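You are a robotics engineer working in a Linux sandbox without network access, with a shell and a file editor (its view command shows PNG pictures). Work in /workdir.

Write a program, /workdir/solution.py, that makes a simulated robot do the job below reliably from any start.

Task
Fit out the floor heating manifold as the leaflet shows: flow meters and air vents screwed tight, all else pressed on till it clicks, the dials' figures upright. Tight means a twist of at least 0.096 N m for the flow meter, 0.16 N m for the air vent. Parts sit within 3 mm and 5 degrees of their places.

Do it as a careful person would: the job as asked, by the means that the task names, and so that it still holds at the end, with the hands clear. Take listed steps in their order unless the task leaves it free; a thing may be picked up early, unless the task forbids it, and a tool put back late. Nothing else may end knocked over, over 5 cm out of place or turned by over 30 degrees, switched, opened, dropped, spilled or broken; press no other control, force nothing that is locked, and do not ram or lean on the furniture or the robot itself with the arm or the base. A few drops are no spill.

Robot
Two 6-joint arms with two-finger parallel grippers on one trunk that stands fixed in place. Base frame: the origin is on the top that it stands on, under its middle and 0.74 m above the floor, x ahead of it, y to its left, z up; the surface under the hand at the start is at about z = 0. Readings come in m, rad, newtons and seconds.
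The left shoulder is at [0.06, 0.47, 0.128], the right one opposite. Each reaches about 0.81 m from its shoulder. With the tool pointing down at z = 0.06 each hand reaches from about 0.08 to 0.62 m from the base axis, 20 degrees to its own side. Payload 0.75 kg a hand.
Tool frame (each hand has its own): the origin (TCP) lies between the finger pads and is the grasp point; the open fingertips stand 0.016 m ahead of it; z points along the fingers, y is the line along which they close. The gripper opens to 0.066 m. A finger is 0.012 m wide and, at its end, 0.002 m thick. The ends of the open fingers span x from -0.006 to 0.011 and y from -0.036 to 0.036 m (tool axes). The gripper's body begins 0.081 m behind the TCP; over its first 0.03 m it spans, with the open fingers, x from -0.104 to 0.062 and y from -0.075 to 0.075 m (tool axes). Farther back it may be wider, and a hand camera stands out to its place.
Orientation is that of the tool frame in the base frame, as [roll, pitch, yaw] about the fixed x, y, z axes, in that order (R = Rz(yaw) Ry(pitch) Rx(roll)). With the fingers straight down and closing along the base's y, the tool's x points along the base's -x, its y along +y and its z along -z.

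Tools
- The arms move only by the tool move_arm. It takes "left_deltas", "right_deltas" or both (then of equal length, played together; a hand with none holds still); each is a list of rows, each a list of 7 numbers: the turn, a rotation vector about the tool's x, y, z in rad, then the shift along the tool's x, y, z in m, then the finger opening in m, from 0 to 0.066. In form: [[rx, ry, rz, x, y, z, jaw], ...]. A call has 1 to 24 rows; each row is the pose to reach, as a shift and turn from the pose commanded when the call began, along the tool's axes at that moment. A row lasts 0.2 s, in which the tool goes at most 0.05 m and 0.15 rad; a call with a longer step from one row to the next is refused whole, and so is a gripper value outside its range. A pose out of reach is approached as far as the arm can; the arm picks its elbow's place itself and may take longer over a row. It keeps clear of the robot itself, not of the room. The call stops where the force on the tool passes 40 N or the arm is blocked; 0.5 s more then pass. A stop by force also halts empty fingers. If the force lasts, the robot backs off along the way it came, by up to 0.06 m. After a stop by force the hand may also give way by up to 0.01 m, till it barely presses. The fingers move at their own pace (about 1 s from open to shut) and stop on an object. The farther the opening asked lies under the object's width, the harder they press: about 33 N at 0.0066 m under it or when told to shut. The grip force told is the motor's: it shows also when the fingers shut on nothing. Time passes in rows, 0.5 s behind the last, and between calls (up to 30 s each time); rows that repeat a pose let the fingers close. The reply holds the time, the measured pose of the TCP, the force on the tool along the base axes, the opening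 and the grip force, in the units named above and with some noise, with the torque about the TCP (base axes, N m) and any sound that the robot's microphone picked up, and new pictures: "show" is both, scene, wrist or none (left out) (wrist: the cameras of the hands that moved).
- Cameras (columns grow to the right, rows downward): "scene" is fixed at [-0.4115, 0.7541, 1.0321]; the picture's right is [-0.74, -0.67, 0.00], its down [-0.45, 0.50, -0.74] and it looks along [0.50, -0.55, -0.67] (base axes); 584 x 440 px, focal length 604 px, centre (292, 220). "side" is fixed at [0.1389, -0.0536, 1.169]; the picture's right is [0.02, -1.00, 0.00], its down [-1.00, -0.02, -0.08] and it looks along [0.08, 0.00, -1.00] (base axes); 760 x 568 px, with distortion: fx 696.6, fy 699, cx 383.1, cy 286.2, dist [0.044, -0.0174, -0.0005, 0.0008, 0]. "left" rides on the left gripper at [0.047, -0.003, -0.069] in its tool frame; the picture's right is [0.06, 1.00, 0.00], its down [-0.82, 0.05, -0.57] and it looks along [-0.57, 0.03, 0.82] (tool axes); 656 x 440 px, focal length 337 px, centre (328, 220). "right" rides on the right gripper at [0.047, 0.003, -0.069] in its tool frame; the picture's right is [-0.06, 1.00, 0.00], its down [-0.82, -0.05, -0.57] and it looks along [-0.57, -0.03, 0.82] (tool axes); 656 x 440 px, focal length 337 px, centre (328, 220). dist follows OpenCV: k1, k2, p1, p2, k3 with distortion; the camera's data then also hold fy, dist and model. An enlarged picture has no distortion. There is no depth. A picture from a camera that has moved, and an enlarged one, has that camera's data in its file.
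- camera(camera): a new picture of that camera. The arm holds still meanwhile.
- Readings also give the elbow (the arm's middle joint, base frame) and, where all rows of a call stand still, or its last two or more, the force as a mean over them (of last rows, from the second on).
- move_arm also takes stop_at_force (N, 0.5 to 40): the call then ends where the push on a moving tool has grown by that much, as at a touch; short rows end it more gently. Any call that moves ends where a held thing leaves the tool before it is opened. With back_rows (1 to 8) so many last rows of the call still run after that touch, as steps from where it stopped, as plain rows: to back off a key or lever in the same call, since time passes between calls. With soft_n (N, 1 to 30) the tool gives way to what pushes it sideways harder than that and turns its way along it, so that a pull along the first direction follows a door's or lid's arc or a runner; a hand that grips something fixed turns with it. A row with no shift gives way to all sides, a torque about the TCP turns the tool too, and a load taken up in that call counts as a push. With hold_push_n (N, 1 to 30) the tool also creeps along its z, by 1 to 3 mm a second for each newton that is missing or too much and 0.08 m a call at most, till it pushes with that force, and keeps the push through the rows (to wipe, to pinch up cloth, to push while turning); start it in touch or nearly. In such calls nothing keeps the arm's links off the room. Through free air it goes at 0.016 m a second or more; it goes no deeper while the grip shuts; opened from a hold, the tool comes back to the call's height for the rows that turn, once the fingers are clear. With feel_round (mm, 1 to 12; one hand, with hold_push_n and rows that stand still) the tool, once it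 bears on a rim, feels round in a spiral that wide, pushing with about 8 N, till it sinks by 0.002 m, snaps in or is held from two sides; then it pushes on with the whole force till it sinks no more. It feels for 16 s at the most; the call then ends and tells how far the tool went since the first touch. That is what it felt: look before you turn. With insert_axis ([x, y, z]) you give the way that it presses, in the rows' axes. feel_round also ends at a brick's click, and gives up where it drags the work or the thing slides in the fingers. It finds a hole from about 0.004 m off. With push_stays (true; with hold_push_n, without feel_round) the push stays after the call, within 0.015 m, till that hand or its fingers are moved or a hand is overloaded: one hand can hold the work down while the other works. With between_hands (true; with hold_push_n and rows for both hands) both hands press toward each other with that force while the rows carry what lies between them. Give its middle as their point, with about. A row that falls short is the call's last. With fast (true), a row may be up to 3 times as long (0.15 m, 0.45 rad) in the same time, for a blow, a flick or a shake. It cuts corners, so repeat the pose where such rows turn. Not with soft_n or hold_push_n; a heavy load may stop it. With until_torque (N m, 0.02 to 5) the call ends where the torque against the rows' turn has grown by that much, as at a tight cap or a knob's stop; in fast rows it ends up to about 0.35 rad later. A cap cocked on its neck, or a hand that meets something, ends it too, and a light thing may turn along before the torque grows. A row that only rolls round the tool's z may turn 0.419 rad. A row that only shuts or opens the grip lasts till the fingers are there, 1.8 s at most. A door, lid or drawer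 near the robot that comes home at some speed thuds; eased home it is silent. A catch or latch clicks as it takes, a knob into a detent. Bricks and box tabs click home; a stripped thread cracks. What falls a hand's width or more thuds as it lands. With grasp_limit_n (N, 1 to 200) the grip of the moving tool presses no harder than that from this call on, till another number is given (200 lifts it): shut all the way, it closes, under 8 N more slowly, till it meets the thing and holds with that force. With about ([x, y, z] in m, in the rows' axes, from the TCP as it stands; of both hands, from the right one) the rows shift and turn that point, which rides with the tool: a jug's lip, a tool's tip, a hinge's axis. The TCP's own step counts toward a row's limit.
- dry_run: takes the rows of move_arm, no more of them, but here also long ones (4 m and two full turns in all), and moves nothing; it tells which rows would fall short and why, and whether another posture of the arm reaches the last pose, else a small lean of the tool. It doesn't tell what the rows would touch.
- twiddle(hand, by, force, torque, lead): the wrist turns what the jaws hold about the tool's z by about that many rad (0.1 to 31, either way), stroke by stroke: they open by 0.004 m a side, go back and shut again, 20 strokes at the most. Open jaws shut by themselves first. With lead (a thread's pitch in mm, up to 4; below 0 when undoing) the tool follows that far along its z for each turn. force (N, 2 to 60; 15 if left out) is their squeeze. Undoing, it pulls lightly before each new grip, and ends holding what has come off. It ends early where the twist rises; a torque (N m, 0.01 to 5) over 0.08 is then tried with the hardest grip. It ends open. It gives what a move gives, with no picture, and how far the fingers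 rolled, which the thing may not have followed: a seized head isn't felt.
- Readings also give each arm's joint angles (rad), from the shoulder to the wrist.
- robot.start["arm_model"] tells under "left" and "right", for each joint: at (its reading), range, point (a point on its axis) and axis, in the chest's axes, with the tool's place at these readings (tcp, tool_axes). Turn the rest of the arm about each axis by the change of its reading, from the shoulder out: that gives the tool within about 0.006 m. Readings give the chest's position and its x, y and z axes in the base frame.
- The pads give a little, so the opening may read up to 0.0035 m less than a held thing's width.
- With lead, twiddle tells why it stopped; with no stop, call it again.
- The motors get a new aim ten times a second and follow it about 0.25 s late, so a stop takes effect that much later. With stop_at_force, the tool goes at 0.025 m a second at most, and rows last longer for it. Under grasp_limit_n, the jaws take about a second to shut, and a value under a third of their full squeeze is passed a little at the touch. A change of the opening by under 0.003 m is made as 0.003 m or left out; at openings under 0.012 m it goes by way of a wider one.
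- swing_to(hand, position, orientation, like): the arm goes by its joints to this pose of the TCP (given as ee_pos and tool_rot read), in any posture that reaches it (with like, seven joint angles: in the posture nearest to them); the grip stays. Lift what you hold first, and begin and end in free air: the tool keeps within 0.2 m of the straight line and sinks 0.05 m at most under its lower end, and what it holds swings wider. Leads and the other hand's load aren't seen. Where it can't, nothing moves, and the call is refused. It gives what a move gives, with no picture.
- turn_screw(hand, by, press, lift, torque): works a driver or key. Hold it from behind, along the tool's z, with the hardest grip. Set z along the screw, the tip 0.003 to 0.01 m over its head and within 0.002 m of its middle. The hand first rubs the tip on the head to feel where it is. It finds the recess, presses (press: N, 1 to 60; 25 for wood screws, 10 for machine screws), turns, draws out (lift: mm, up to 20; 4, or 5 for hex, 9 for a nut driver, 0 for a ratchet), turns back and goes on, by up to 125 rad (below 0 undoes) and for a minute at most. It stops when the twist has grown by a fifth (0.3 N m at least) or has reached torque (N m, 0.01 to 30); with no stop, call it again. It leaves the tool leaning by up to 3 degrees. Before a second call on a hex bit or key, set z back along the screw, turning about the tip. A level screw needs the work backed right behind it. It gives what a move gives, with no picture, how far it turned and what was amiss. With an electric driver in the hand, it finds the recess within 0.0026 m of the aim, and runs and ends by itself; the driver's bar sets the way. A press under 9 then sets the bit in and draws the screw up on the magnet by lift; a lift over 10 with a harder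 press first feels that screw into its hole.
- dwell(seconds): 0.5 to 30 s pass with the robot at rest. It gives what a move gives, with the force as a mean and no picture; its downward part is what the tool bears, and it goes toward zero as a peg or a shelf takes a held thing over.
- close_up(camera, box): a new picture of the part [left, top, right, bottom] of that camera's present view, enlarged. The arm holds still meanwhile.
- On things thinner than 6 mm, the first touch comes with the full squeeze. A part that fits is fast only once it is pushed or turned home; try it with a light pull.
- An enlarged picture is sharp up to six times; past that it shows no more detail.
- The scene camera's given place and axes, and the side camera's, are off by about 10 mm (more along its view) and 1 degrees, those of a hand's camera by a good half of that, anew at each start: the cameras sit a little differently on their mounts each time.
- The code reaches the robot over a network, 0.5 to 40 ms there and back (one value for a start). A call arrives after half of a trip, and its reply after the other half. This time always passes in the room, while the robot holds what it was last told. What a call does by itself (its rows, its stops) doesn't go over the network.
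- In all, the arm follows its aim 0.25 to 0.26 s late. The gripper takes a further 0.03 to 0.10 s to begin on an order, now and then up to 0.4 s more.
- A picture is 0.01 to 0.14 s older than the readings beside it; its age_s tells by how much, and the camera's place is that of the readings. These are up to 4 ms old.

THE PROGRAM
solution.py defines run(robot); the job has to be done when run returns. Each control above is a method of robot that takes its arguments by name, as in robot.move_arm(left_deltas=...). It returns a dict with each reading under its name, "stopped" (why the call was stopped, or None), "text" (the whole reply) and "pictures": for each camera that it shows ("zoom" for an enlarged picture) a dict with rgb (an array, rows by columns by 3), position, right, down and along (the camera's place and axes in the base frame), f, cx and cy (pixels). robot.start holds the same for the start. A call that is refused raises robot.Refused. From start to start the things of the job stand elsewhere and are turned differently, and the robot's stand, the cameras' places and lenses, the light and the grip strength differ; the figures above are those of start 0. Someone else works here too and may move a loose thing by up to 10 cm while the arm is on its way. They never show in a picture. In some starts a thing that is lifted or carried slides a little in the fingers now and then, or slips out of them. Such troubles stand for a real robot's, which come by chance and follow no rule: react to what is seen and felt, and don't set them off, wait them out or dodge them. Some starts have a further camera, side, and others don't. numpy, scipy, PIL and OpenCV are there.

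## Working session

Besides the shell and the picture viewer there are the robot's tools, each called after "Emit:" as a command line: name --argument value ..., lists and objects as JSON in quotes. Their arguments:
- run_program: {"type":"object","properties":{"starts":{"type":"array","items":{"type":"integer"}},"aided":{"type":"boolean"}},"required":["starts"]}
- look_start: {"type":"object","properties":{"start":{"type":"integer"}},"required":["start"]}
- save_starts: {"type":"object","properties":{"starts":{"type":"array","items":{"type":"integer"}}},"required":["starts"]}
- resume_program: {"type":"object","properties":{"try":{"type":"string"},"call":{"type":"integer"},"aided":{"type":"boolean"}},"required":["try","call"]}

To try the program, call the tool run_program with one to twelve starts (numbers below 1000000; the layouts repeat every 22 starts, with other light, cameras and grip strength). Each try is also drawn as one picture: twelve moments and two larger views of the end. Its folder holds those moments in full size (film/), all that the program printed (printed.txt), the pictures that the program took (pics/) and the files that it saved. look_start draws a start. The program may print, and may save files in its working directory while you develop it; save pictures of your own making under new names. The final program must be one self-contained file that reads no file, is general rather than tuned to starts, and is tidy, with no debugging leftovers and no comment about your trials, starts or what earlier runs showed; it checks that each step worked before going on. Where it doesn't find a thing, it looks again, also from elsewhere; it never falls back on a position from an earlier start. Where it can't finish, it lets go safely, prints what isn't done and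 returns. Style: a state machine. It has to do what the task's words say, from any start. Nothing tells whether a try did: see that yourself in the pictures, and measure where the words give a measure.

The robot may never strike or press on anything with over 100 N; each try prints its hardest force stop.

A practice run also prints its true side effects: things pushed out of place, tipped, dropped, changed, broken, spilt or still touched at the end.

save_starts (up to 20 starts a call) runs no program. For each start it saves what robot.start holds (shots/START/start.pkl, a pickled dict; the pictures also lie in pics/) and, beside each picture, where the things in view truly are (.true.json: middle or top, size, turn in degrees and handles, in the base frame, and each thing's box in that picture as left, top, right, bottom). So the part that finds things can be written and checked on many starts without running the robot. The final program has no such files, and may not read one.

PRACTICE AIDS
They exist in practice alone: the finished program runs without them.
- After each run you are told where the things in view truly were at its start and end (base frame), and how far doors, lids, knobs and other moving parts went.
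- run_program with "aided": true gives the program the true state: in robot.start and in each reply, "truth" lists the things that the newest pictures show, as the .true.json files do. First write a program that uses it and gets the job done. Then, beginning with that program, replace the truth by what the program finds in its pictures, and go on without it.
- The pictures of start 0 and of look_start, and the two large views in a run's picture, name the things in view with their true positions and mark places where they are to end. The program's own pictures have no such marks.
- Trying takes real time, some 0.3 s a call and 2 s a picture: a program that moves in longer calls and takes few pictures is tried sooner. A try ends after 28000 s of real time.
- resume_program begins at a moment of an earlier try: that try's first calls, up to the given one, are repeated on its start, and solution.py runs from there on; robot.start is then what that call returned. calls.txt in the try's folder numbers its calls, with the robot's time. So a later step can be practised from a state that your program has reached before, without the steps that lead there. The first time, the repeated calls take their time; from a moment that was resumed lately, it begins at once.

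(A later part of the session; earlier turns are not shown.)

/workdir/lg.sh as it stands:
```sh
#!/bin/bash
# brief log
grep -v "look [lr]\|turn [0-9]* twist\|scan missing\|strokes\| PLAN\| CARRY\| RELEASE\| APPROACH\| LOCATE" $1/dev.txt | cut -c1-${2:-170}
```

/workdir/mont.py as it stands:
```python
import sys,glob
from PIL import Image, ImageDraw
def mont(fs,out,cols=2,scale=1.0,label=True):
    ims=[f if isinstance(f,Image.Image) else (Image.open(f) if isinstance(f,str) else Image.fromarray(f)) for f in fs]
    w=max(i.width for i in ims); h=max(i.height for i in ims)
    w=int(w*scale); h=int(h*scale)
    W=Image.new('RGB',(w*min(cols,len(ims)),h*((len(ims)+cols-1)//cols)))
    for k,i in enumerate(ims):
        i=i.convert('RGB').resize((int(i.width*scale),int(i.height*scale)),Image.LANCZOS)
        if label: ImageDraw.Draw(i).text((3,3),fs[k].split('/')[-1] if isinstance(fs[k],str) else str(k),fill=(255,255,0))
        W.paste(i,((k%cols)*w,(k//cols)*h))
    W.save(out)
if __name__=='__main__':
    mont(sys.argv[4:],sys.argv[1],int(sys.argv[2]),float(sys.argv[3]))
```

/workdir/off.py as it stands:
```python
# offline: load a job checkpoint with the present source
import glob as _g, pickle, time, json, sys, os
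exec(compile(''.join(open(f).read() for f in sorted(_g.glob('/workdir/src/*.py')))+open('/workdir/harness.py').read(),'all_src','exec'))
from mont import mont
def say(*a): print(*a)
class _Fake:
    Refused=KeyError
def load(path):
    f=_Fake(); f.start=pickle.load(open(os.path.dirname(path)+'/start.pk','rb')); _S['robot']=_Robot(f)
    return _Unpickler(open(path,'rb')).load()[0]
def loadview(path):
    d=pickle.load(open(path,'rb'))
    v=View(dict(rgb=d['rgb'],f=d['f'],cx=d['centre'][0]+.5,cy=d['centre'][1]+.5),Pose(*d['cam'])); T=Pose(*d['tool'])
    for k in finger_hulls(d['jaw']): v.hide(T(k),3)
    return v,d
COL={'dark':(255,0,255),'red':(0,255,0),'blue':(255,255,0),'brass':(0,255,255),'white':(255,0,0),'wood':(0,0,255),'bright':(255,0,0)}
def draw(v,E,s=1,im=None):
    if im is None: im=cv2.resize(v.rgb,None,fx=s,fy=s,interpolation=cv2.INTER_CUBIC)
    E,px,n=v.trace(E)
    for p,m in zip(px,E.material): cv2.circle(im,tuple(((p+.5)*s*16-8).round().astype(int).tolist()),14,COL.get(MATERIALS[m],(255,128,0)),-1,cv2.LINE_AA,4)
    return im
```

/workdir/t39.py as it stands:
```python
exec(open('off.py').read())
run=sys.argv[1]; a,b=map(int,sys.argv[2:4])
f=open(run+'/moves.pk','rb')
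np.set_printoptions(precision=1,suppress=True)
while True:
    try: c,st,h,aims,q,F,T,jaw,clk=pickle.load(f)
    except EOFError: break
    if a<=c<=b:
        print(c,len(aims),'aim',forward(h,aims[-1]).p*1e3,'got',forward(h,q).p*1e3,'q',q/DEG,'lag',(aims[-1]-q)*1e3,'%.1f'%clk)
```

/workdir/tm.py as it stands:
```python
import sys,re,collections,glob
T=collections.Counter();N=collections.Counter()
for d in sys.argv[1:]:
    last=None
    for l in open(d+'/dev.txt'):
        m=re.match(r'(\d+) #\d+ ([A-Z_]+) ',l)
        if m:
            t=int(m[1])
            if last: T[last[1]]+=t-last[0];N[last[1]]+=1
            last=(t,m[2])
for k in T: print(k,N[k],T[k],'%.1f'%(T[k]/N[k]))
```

```bash
cd /workdir; cat > sm.sh <<'EOF'
#!/bin/bash
# summary of mishaps and sounds per start
for d in runs/$1_start*; do echo "== $d $(grep -c ' INSERT' $d/dev.txt) ins $(grep -c ' SET_DOWN' $d/dev.txt) set $(grep -c ' SEARCH' $d/dev.txt) srch $(grep -c ' SCREW' $d/dev.txt) scr $(grep -c ' APPROACH' $d/dev.txt) appr $(grep -c 'sink off' $d/dev.txt) sinks $(grep -c 'heard: snap' $d/dev.txt) snaps $(grep -c 'look [lr] free' $d/dev.txt) free"; grep "!!\|thud\|crack\|Traceback\|seated.*False" $d/dev.txt | cut -c1-${2:-150} | head -${3:-12}; done
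EOF
chmod +x sm.sh; ./sm.sh 034; grep -A14 OVERTORQUE runs/034_start[34]/dev.txt | grep "turn\|!" | cut -c1-130; python3 tm.py runs/034*
```

```text
== runs/034_start0 20 ins 9 set 6 srch 6 scr 32 appr 27 sinks 14 snaps 113 free
308 #210 !! Could not bring the hand over the part: there is no clear way.
312 #214 !! Could not bring the hand over the part: there is no clear way.
344 #243 !! Could not bring the hand over the part: there is no clear way.
541 #391 !! Could not lay the part on the table for another grip: there is no clear way.
1090 #800 !! Could not lay the part on the table for another grip: there is no clear way.
== runs/034_start1 10 ins 3 set 32 srch 5 scr 13 appr 17 sinks 4 snaps 69 free
1123 #807       ! move_arm ['heard: thud']
1125 #810     seated air vent on the flow bar False 0.26 146 [-2.5  0.7 -0.   2.3  1.9 -1.4]
1127 #813     seated air vent on the flow bar False 0.34 141 [-5.4  4.4 -0.1  2.3  1.3  3. ]
== runs/034_start10 20 ins 3 set 4 srch 6 scr 26 appr 30 sinks 14 snaps 84 free
== runs/034_start11 20 ins 4 set 7 srch 6 scr 27 appr 26 sinks 14 snaps 90 free
== runs/034_start2 21 ins 5 set 4 srch 6 scr 27 appr 40 sinks 14 snaps 85 free
== runs/034_start3 20 ins 8 set 7 srch 6 scr 34 appr 29 sinks 14 snaps 113 free
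== runs/034_start4 20 ins 5 set 7 srch 7 scr 27 appr 30 sinks 15 snaps 84 free
61 #36 !! Could not bring the part over its seat: there is no clear way.
63 #39 !! Could not bring the part over its seat: there is no clear way.
1164 #854 !! Could not screw the part tight: there is no clear way.
== runs/034_start5 22 ins 6 set 4 srch 6 scr 28 appr 47 sinks 14 snaps 94 free
== runs/034_start6 22 ins 9 set 7 srch 6 scr 31 appr 26 sinks 14 snaps 102 free
1524 #1155 !! Could not lay the part on the table for another grip: there is no clear way.
1527 #1158 !! Could not lay the part on the table for another grip: there is no clear way.
1530 #1161 !! Could not lay the part on the table for another grip: there is no clear way.
== runs/034_start7 10 ins 4 set 34 srch 5 scr 19 appr 25 sinks 4 snaps 80 free
904 #671       ! move_arm ['heard: thud', 'stopped in row 8 (right hand): the held thing left the tool; the commanded pose is now the measured one']
904 #671 !! Could not bring the part over its seat: stopped: stopped in row 8 (right hand): the held thing left the tool; the commanded pose is now th
926 #686 !! Could not take the part: stopped: stopped in row 4 (left hand): the force on the tool passed its limit at 42 N (the readings are from afte
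944 #700 !! Could not take the part: the fingers met something.
1186 #884 !! Could not take the part: the fingers met something.
1212 #900 !! Could not take the part: the fingers met something.
== runs/034_start8 19 ins 6 set 35 srch 6 scr 27 appr 25 sinks 11 snaps 112 free
589 #395 !! Could not take the part: the part is not in the grip.
1578 #1184 !! Could not bring the part over its seat: there is no clear way.
1581 #1187 !! Could not bring the part over its seat: there is no clear way.
1583 #1190 !! Could not bring the part over its seat: there is no clear way.
1590 #1194       ! move_arm ['heard: thud', 'stopped in row 19 (right hand): the held thing left the tool; the commanded pose is now the measured one'
1590 #1194 !! Could not lay the part on the table for another grip: stopped: stopped in row 19 (right hand): the held thing left the tool; the command
== runs/034_start9 20 ins 4 set 16 srch 6 scr 25 appr 26 sinks 14 snaps 98 free
runs/034_start3/dev.txt-204 #141       turn 20 twist 0.48 z 130.9 jaw 22.5 F [4.3 5.1 6.8] T [-8.  6. 48.]
runs/034_start3/dev.txt-205 #142       turn 20 twist 0.36 z 130.7 jaw 21.9 F [3.5 3.3 5.9] T [-14.   5.  36.]
runs/034_start3/dev.txt-206 #143       turn 20 twist 0.40 z 130.8 jaw 22.5 F [ 2.6  0.9 -0.4] T [  1. -17.  40.]
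runs/034_start3/dev.txt-207 #144       turn 20 twist 0.75 z 130.5 jaw 21.6 F [3.8 3.1 4.3] T [-23.   9.  75.]
runs/034_start3/dev.txt-208 #145       turn 20 twist 0.48 z 130.7 jaw 19.2 F [-0.1 -3.9  3.2] T [ 4. -1. 48.]
runs/034_start3/dev.txt-210 #146       turn 20 twist 0.23 z 132.7 jaw 8.4 F [-4.5 -8.1  7.7] T [ 11. -48.  23.]
runs/034_start4/dev.txt-173 #116       turn 20 twist 0.33 z 133.0 jaw 22.0 F [ 1.5 -6.1  2.8] T [ 0.  6. 33.]
runs/034_start4/dev.txt-174 #117       turn 20 twist 0.31 z 132.9 jaw 20.0 F [ 0.9 -4.8  7.8] T [ 5.  4. 31.]
runs/034_start4/dev.txt-176 #118       turn 20 twist -0.05 z 133.1 jaw 7.9 F [-0.7 -1.4  7. ] T [ 7. 54. -8.]
runs/034_start4/dev.txt-177 #119       turn 20 twist 0.44 z 133.1 jaw 7.6 F [-7.3  7.7  8.1] T [-34. -41.  48.]
runs/034_start4/dev.txt-178 #120       turn 20 twist 0.32 z 133.1 jaw 6.5 F [-10.9  10.5   5.9] T [-13. -33.  34.]
runs/034_start4/dev.txt-179 #121       turn 20 twist 0.59 z 133.3 jaw 5.6 F [-9.4 12.5  9.9] T [-40. -54.  64.]
LOCATE 12 341 28.4
PLAN 559 0 0.0
APPROACH 316 1969 6.2
GRASP 283 2959 10.5
CARRY 231 1296 5.6
INSERT 224 3735 16.7
RELEASE 216 729 3.4
CHECK 287 210 0.7
SCREW 71 5372 75.7
SET_DOWN 66 771 11.7
RECOVER 21 59 2.8
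PRESS 145 609 4.2
SEARCH 163 1220 7.5
OVERTORQUE 2 40 20.0
```

```bash
cd /workdir && ls runs/034_start0/film | tail -4; python3 -c "
from PIL import Image
import glob
for f in sorted(glob.glob('runs/034_start0/film/*'))[-3:]+['runs/034_start0/film.png']: print(f,Image.open(f).size)"; ./lg.sh runs/034_start1 140 | sed -n '/^10[4-9][0-9] /,/^1135 /p' | head -50
```

```text
08_946s.png
09_1163s.png
10_1360s.png
11_1631s.png
runs/034_start0/film/09_1163s.png (640, 400)
runs/034_start0/film/10_1360s.png (640, 400)
runs/034_start0/film/11_1631s.png (640, 400)
runs/034_start0/film.png (1280, 1000)
1052 #750       line z 21.4 [-1.3  1.  -1.7] F [ 3.1 -1.   1.2]
1055 #754     held True 0.83/0.81 112 slid [-0.3 -1.4 -0.1 -0.1  0.1 -0.9] mid [ 2.7 -0.   6.1] lean -71.9 -0.3 jaw 28.8
1055 #754 SET_DOWN 
1060 #757     held True 0.87/0.84 112 slid [ 0.  -1.  -0.  -0.   0.  -0.7] mid [ 2.6 -0.   6.2] lean -71.8 -0.3 jaw 28.8
1063 #759       line z 20.0 [-1.1  1.  -1.1] F [ 0.3 -0.5  1.1]
1067 #764   pick ('right', 'air vent [-236.   79.   15.] tilt 90 d0.8', 'lean 60 w30 ', 'spin 180', 'score 5.4')
1076 #768 GRASP 
1081 #773       line z 22.4 [0.2 0.4 0.2] F [1.  1.1 2.2]
1084 #777     held True 0.64/0.77 103 slid [ 0. -0.  0. -0. -0. -0.] mid [-4.7 -0.1 12.3] lean 56.9 -0.4 jaw 28.4
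1093 #781     held True 0.48/0.59 104 slid [-2.5  1.  -5.7 -0.7 -2.6  1.4] mid [-4.3 -0.2 12.3] lean 56.9 -0.2 jaw 28.4
1093 #781 INSERT air vent on the flow bar
1099 #787     held True 0.51/0.60 107 slid [-2.1  4.4 -5.7 -3.2 -2.4  2.5] mid [-4.2 -0.3 12.4] lean 56.9 -0.3 jaw 28.4
1103 #790       sink off [2.5 4.3] rim +0.0 depth 3.4 at [2.4 4.9] F [6.  1.9 4.4]
1112 #797       sink off [-2.5 -4.3] rim +0.0 depth 3.6 at [-3.  -4.4] F [ 6.6  0.5 10.8]
1121 #805       sink off [0. 0.] rim +0.0 depth 4.3 at [-0.9  0.9] F [ 0.  -3.1 10.5]
1123 #807       ! move_arm ['heard: thud']
1125 #808 CHECK 
1125 #810     seated air vent on the flow bar False 0.26 146 [-2.5  0.7 -0.   2.3  1.9 -1.4]
1127 #813     seated air vent on the flow bar False 0.34 141 [-5.4  4.4 -0.1  2.3  1.3  3. ]
1127 #813   pick None
1127 #813 SEARCH 
1130 #816   pick None
1130 #816 SEARCH 
1133 #819   pick None
1133 #819 SEARCH 
1140 #823   pick None
1140 #823 SEARCH 
1148 #827   pick None
1148 #827 SEARCH 
1154 #830   pick None
1154 #830 SEARCH 
1163 #833   pick None
1163 #833 SEARCH 
1171 #837   pick None
1171 #837 SEARCH 
1178 #841   pick None
1178 #841 SEARCH 
1186 #844   pick None
1186 #844 SEARCH 
1192 #847   pick None
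1192 #847 SEARCH 
1202 #851   pick None
1202 #851 SEARCH 
1209 #855   pick None
1209 #855 SEARCH 
1216 #858   pick None
1216 #858 SEARCH 
1222 #861   pick None
1222 #861 SEARCH 
1232 #865   pick None
```

View /workdir/runs/034_start0/film.png

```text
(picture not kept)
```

```bash
cd /workdir && sed -n '/^1125 #808/,$p' runs/034_start1/dev.txt | grep "scan" | grep -v "+ \[\] - \[\]" | cut -c1-220 | head; ls runs/034_start1/o07[789]* runs/034_start1/o08[012]* | tr '\n' ' '; python3 mont.py v/a.png 3 1 runs/034_start1/o0777_held.jpg runs/034_start1/o0781_held.jpg runs/034_start1/o0787_held.jpg runs/034_start1/o0810_seated.jpg runs/034_start1/o0813_seated.jpg runs/034_start1/o0816_scan.jpg
```

```text
1130 #816     scan missing [0, 1, 0, 0, 1, 0, 0] interest 523 + [] - ['air vent [-236.   78.   15.] tilt 90 d0.8']
1133 #819     scan missing [0, 0, 0, 0, 1, 0, 0] interest 449 + ['air vent [ -7. -68.  33.] tilt 90 d5.6'] - []
1148 #827     scan missing [0, 0, 0, 0, 0, 0, 0] interest 271 + ['valve actuator [-123. -413.   26.] tilt 0 d5.5'] - []
1350 #919 {'troute': 2, 'tfollow': 3, 'tlook': 18, 'tscan': 93, 'tchoose': 22, 'tline': 2, 'tsight_held': 2, 'tsink': 0, 'tsight_seated': 1, 'tstrokes': 1, 'tpress': 0, 'tnext_vantage': 5} cpu 154
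runs/034_start1/o0777_held.jpg runs/034_start1/o0781_held.jpg runs/034_start1/o0787_held.jpg runs/034_start1/o0810_seated.jpg runs/034_start1/o0813_seated.jpg runs/034_start1/o0816_scan.jpg runs/034_start1/o0819_scan.jpg runs/034_start1/o0823_scan.jpg runs/034_start1/o0827_scan.jpg 
```

View /workdir/v/a.png

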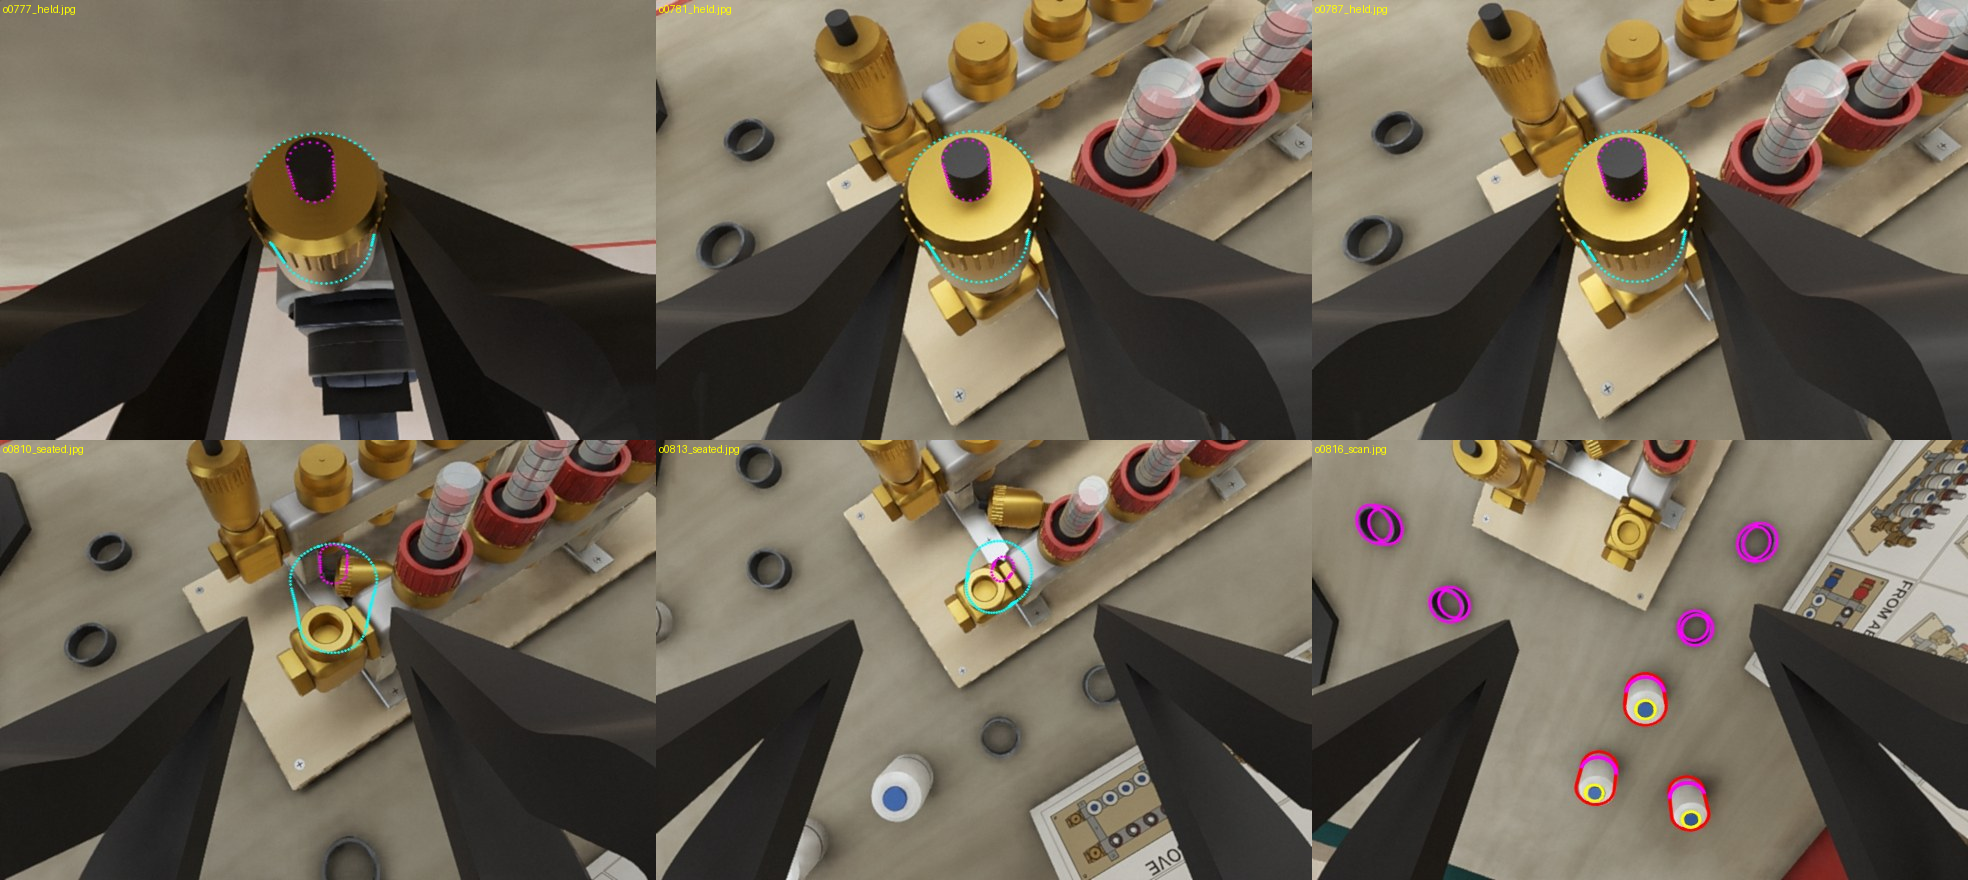

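```bash
cd /workdir && ./lg.sh runs/034_start7 160 | sed -n '/^88[0-9] /,/^1230 /p' | grep -v "SEARCH\|pick None\|line z" | head -60; echo; ./lg.sh runs/034_start8 160 | sed -n '/^156[0-9] /,/^1640 /p' | head -24;  sed -n '/^1590 /,$p' runs/034_start8/dev.txt | grep scan | grep -v "+ \[\] - \[\]" | cut -c1-200 | head -5
```

```text
884 #657   pick ('right', 'air vent [-234.  108.   15.] tilt 90 d1.1', 'lean 60 w30 ', 'spin 230', 'score 5.4')
893 #661 GRASP 
901 #670     held True 0.67/0.75 107 slid [-0.3 -2.2 -1.5 -1.4  1.7 -3. ] mid [-2.7  0.1 11.7] lean 59.7 -1.1 jaw 28.6
904 #671       ! move_arm ['heard: thud', 'stopped in row 8 (right hand): the held thing left the tool; the commanded pose is now the measured one']
904 #671 !! Could not bring the part over its seat: stopped: stopped in row 8 (right hand): the held thing left the tool; the commanded pose is now the measured
904 #671 RECOVER 
906 #675   pick ('left', 'air vent [-71. 214.  15.] tilt 90 d2.0', 'lean 72 w30 ', 'spin 180', 'score -3.9')
919 #680 GRASP 
926 #686       ! move_arm ['stopped in row 4 (left hand): the force on the tool passed its limit at 42 N (the readings are from after the stop); the commanded p
926 #686 !! Could not take the part: stopped: stopped in row 4 (left hand): the force on the tool passed its limit at 42 N (the readings are from after the stop
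926 #686 RECOVER 
929 #690   pick ('left', 'air vent [-71. 215.  15.] tilt 90 d1.2', 'lean -0 w62 relay', 'spin 100', 'score -2.9')
936 #694 GRASP 
944 #700 !! Could not take the part: the fingers met something.
944 #700 RECOVER 
947 #704   pick ('right', 'air vent [-156.   63.   15.] tilt 90 d3.5', 'lean -60 w30 ', 'spin 0', 'score 5.2')
958 #708 GRASP 
968 #719     held True 0.91/0.90 113 slid [ 0.2 -0.3 -0.  -0.  -0.   0.1] mid [ 6.4 -0.1  9.3] lean -60.3 0.0 jaw 28.6
974 #722     held True 0.36/0.67 114 slid [ 0. -0.  0.  0.  0.  0.] mid [ 4.8 -0.3 12.1] lean -60.8 -0.1 jaw 28.6
974 #722 INSERT air vent on the flow bar
978 #727     held True 0.63/0.64 113 slid [ 0.3  0.3  0.  -0.3  0.3  0. ] mid [ 4.6 -0.4 12.2] lean -60.7 -0.1 jaw 28.6
985 #732       sink off [-3.2 -3.8] rim +0.0 depth -0.6 at [-2.1 -1. ] F [ 2.2 -2.2 14. ]
993 #738       sink off [ 0. -0.] rim +0.6 depth 0.2 at [-1.3  3.1] F [ 0.  -2.4 12.9]
1001 #745       sink off [ 1.  -0.8] rim +0.6 depth 2.6 at [0.2 0.3] F [-4.1 -4.5 11.9]
1003 #746       press 16 z 110.4 [ 0.3  0.4 -0.3  0.3 -0.2 -0.1] F [-0.8 -4.1 21.4]
1012 #752       sink off [-1.   0.8] rim +0.6 depth -2.9 at [-1.6  4.1] F [-4.5 -4.  16.9]
1020 #758       sink off [-0.3 -1.3] rim +0.6 depth 2.7 at [0.3 0.4] F [ 3.5  0.1 11.1]
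1021 #759       press 16 z 110.2 [ 0.4  0.2 -0.4  0.1 -0.2 -0.1] F [ 1.1 -2.7 20.5]
1029 #765       sink off [0.3 1.3] rim +0.6 depth -3.0 at [0.5 5.5] F [-0.9 -1.9 16.9]
1038 #772       sink off [-1.2 -0.5] rim +0.6 depth 2.6 at [0.2 0.5] F [ 2.7 -2.2 11.2]
1039 #773       press 16 z 110.3 [ 0.4  0.3 -0.6  0.1 -0.3 -0.3] F [-4.8 -5.3 21. ]
1046 #779       sink off [1.2 0.5] rim +0.6 depth -1.3 at [0.9 1.3] F [-3.3 -5.4 15.3]
1054 #785       sink off [ 2.  -1.7] rim +0.6 depth -2.9 at [ 3.1 -1.9] F [-1.  -5.5 16.3]
1061 #791       sink off [-2.   1.7] rim +0.6 depth -2.8 at [-2.8  3.8] F [-3.2 -4.  17.2]
1063 #793 INSERT air vent on the flow bar
1069 #799     held True 0.31/0.65 116 slid [ 0.  0. -0. -0.  0. -0.] mid [ 7.4 -0.3 13.9] lean -62.0 -0.2 jaw 28.6
1075 #804       sink off [-3.3 -3.8] rim +0.0 depth -0.1 at [-3.2 -0.2] F [ 1.7 -1.9 11.8]
1084 #810       sink off [ 0. -0.] rim +0.1 depth 0.2 at [-2.1  5.1] F [-3.  -3.1 12.2]
1094 #818       sink off [ 1.  -0.8] rim +0.1 depth 5.8 at [-0.3  0.3] F [ 1.  -3.5 11.1]
1097 #821 CHECK 
1098 #823     seated air vent on the flow bar True 0.79 140 [-0.2 -0.9 -0.  -0.1  0.8  4.6]
1098 #823 SCREW air vent on the flow bar
1170 #873 CHECK 
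1170 #875     seated air vent on the flow bar True 0.69 143 [ 1.5  1.4  0.   0.1  1.1 -2.9]
1170 #875   pick ('left', 'air vent [-70. 213.  15.] tilt 90 d1.0', 'lean -75 w30 ', 'spin 0', 'score -3.9')
1178 #879 GRASP 
1186 #884 !! Could not take the part: the fingers met something.
1186 #884 RECOVER 
1189 #888   pick ('left', 'air vent [-70. 213.  15.] tilt 90 d1.0', 'lean -0 w62 relay', 'spin 290', 'score -2.5')
1201 #892 GRASP 
1212 #900 !! Could not take the part: the fingers met something.
1212 #900 RECOVER 
1470 #1009 FINISH 

1560 #1167 CHECK 
1560 #1169     seated valve actuator 4 True 0.77 263 [-0.4  0.1 -0.   0.3  0.3 -0.8]
1560 #1169   pick ('right', 'valve actuator [ 173. -219.   26.] tilt 0 d2.2', 'lean -15 w44 ', 'spin 20', 'score 5.8')
1565 #1172 GRASP 
1575 #1180       line z 36.3 [1.2 0.1 1.7] F [-3.9 -1.5  1.2]
1578 #1184     held True 0.83/0.82 227 slid [-0.   0.1 -0.  -0.  -0.  -0.1] mid [ 5.5 -0.  11.5] lean -15.9 -0.0 jaw 41.7
1578 #1184 !! Could not bring the part over its seat: there is no clear way.
1578 #1184 RECOVER 
1581 #1187     held True 0.80/0.80 226 slid [-0. -0.  0. -0. -0.  0.] mid [ 5.5 -0.  11.5] lean -15.9 -0.0 jaw 41.7
1581 #1187 !! Could not bring the part over its seat: there is no clear way.
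1581 #1187 RECOVER 
1583 #1190     held True 0.79/0.79 229 slid [ 0.1  0.2 -5.2 -0.   0.  -0.1] mid [ 5.5 -0.  11.5] lean -16.0 -0.0 jaw 41.7
1583 #1190 !! Could not bring the part over its seat: there is no clear way.
1583 #1190 RECOVER 
1585 #1193     held True 0.79/0.80 228 slid [ 0.1  0.2 -5.2 -0.   0.  -0.1] mid [ 5.5 -0.  11.5] lean -16.0 -0.0 jaw 41.7
1585 #1193 SET_DOWN 
1590 #1194       ! move_arm ['heard: thud', 'stopped in row 19 (right hand): the held thing left the tool; the commanded pose is now the measured one']
1590 #1194 !! Could not lay the part on the table for another grip: stopped: stopped in row 19 (right hand): the held thing left the tool; the commanded pose is
1590 #1194 RECOVER 
1593 #1198   pick None
1593 #1198 SEARCH 
1598 #1202   pick None
1598 #1202 SEARCH 
1605 #1206   pick None
1593 #1198     scan missing [0, 0, 0, 0, 1, 0, 0] interest 752 + [] - ['valve actuator [ 173. -220.   26.] tilt 0 d1.0']
1605 #1206     scan missing [0, 0, 0, 0, 1, 0, -1] interest 303 + ['blue dial [-162.  397.   18.] tilt 0 d5.2'] - []
1842 #1306 {'troute': 4, 'tfollow': 5, 'tlook': 27, 'tscan': 161, 'tchoose': 8, 'tline': 2, 'tsight_held': 5, 'tsink': 0, 'tsight_seated': 1, 'tstrokes': 1, 'tnext_vantage': 6, 'tpress': 0} cpu 226
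```

```bash
cd /workdir && ls runs/034_start7/o06[6-9]* runs/034_start7/o07[0-3]* runs/034_start7/o08[89]* | sed 's/.*\///' | tr '\n' ' '; python3 mont.py v/a.png 3 1 runs/034_start7/o0675_scan.jpg runs/034_start7/o0680_scan.jpg runs/034_start7/o0694_scan.jpg runs/034_start7/o0727_held.jpg runs/034_start8/o1193_held.jpg runs/034_start8/o1206_scan.jpg; python3 t39.py runs/034_start8 1185 1196 | cut -c1-120; grep -n "pick.*vent\|pick.*meter" runs/034_start7/dev.txt | cut -c1-130 | head -14
```

```text
o0661_scan.jpg o0670_held.jpg o0675_scan.jpg o0680_scan.jpg o0690_scan.jpg o0694_scan.jpg o0704_scan.jpg o0708_scan.jpg o0719_held.jpg o0722_held.jpg o0727_held.jpg o0888_scan.jpg o0892_scan.jpg 1185 3 aim [ 545.5 -236.2  120.5] got [ 541.3 -238.5   96.7] q [26.2 26.7 79.  -1.5 57.6  5.6] lag [ -0.2 -34.5 -14.8   
1186 1 aim [ 545.5 -236.2  120.5] got [ 541.6 -238.3   97.1] q [26.2 26.7 78.9 -1.5 57.7  5.6] lag [ -0.2 -34.5 -13.4   
1188 3 aim [ 545.1 -236.4  142. ] got [ 541.5 -238.7  118. ] q [26.2 25.7 76.5 -1.5 61.2  5.7] lag [ -0.  -33.8 -16.1   
1189 1 aim [ 545.1 -236.4  142. ] got [ 541.8 -238.5  118.4] q [26.2 25.7 76.4 -1.5 61.2  5.6] lag [  0.2 -33.8 -14.9   
1191 3 aim [ 544.4 -237.   163.3] got [ 542.2 -238.8  139.8] q [26.1 25.  73.4 -1.5 65.   5.4] lag [  0.6 -35.  -12.4   
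1192 1 aim [ 544.4 -237.   163.3] got [ 542.2 -238.8  140.2] q [26.1 24.9 73.4 -1.5 65.   5.4] lag [  0.6 -34.2 -12.5   
1194 20 aim [126.   11.7  78.2] got [127.5  14.7 100.5] q [ 79.7  18.4  91.6   7.3  53.9 -24.9] lag [  0.9  14.6  59.3  
1195 1 aim [127.5  14.7 100.5] got [127.6  15.2 100.4] q [ 79.7  18.4  91.7   7.3  53.7 -25. ] lag [-0.2  0.  -0.9  0.3 
1196 5 aim [131.3   5.8 164.3] got [129.3   4.7 153.3] q [ 79.1  13.1  89.3   7.1  60.2 -25. ] lag [ -2.  -17.   -8.4  -
15:30 #22   pick ('left', 'flow meter [ 34. 421.  11.] tilt 96 d11.1', 'lean -60 w16 ', 'spin 0', 'score 4.5')
63:156 #105   pick ('left', 'flow meter [-137.   33.   11.] tilt 96 d4.8', 'lean -110 w16 relay', 'spin 10', 'score 2.1')
79:184 #128   pick ('left', 'flow meter [-236.  125.   11.] tilt 96 d0.9', 'lean 60 w16 ', 'spin 180', 'score 5.2')
127:295 #209   pick ('left', 'flow meter [175. 204.  11.] tilt 96 d6.5', 'lean -110 w16 relay', 'spin 0', 'score 5.4')
143:330 #235   pick ('left', 'flow meter [-235.  124.   11.] tilt 96 d0.8', 'lean 60 w16 ', 'spin 170', 'score 5.2')
195:494 #350   pick ('left', 'flow meter [-130.  268.   11.] tilt 96 d6.3', 'lean -110 w16 relay', 'spin 350', 'score 1.0')
211:526 #376   pick ('right', 'flow meter [-236.  123.   11.] tilt 96 d0.8', 'lean 60 w16 ', 'spin 180', 'score 5.2')
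375:835 #627   pick ('left', 'air vent [ -8. 213.  15.] tilt 90 d3.3', 'lean -0 w62 relay', 'spin 130', 'score -0.2')
380:843 #631   pick ('left', 'air vent [ -6. 215.  15.] tilt 90 d1.4', 'lean -0 w62 relay', 'spin 290', 'score -1.5')
396:884 #657   pick ('right', 'air vent [-234.  108.   15.] tilt 90 d1.1', 'lean 60 w30 ', 'spin 230', 'score 5.4')
412:906 #675   pick ('left', 'air vent [-71. 214.  15.] tilt 90 d2.0', 'lean 72 w30 ', 'spin 180', 'score -3.9')
424:929 #690   pick ('left', 'air vent [-71. 215.  15.] tilt 90 d1.2', 'lean -0 w62 relay', 'spin 100', 'score -2.9')
436:947 #704   pick ('right', 'air vent [-156.   63.   15.] tilt 90 d3.5', 'lean -60 w30 ', 'spin 0', 'score 5.2')
502:1170 #875   pick ('left', 'air vent [-70. 213.  15.] tilt 90 d1.0', 'lean -75 w30 ', 'spin 0', 'score -3.9')
```

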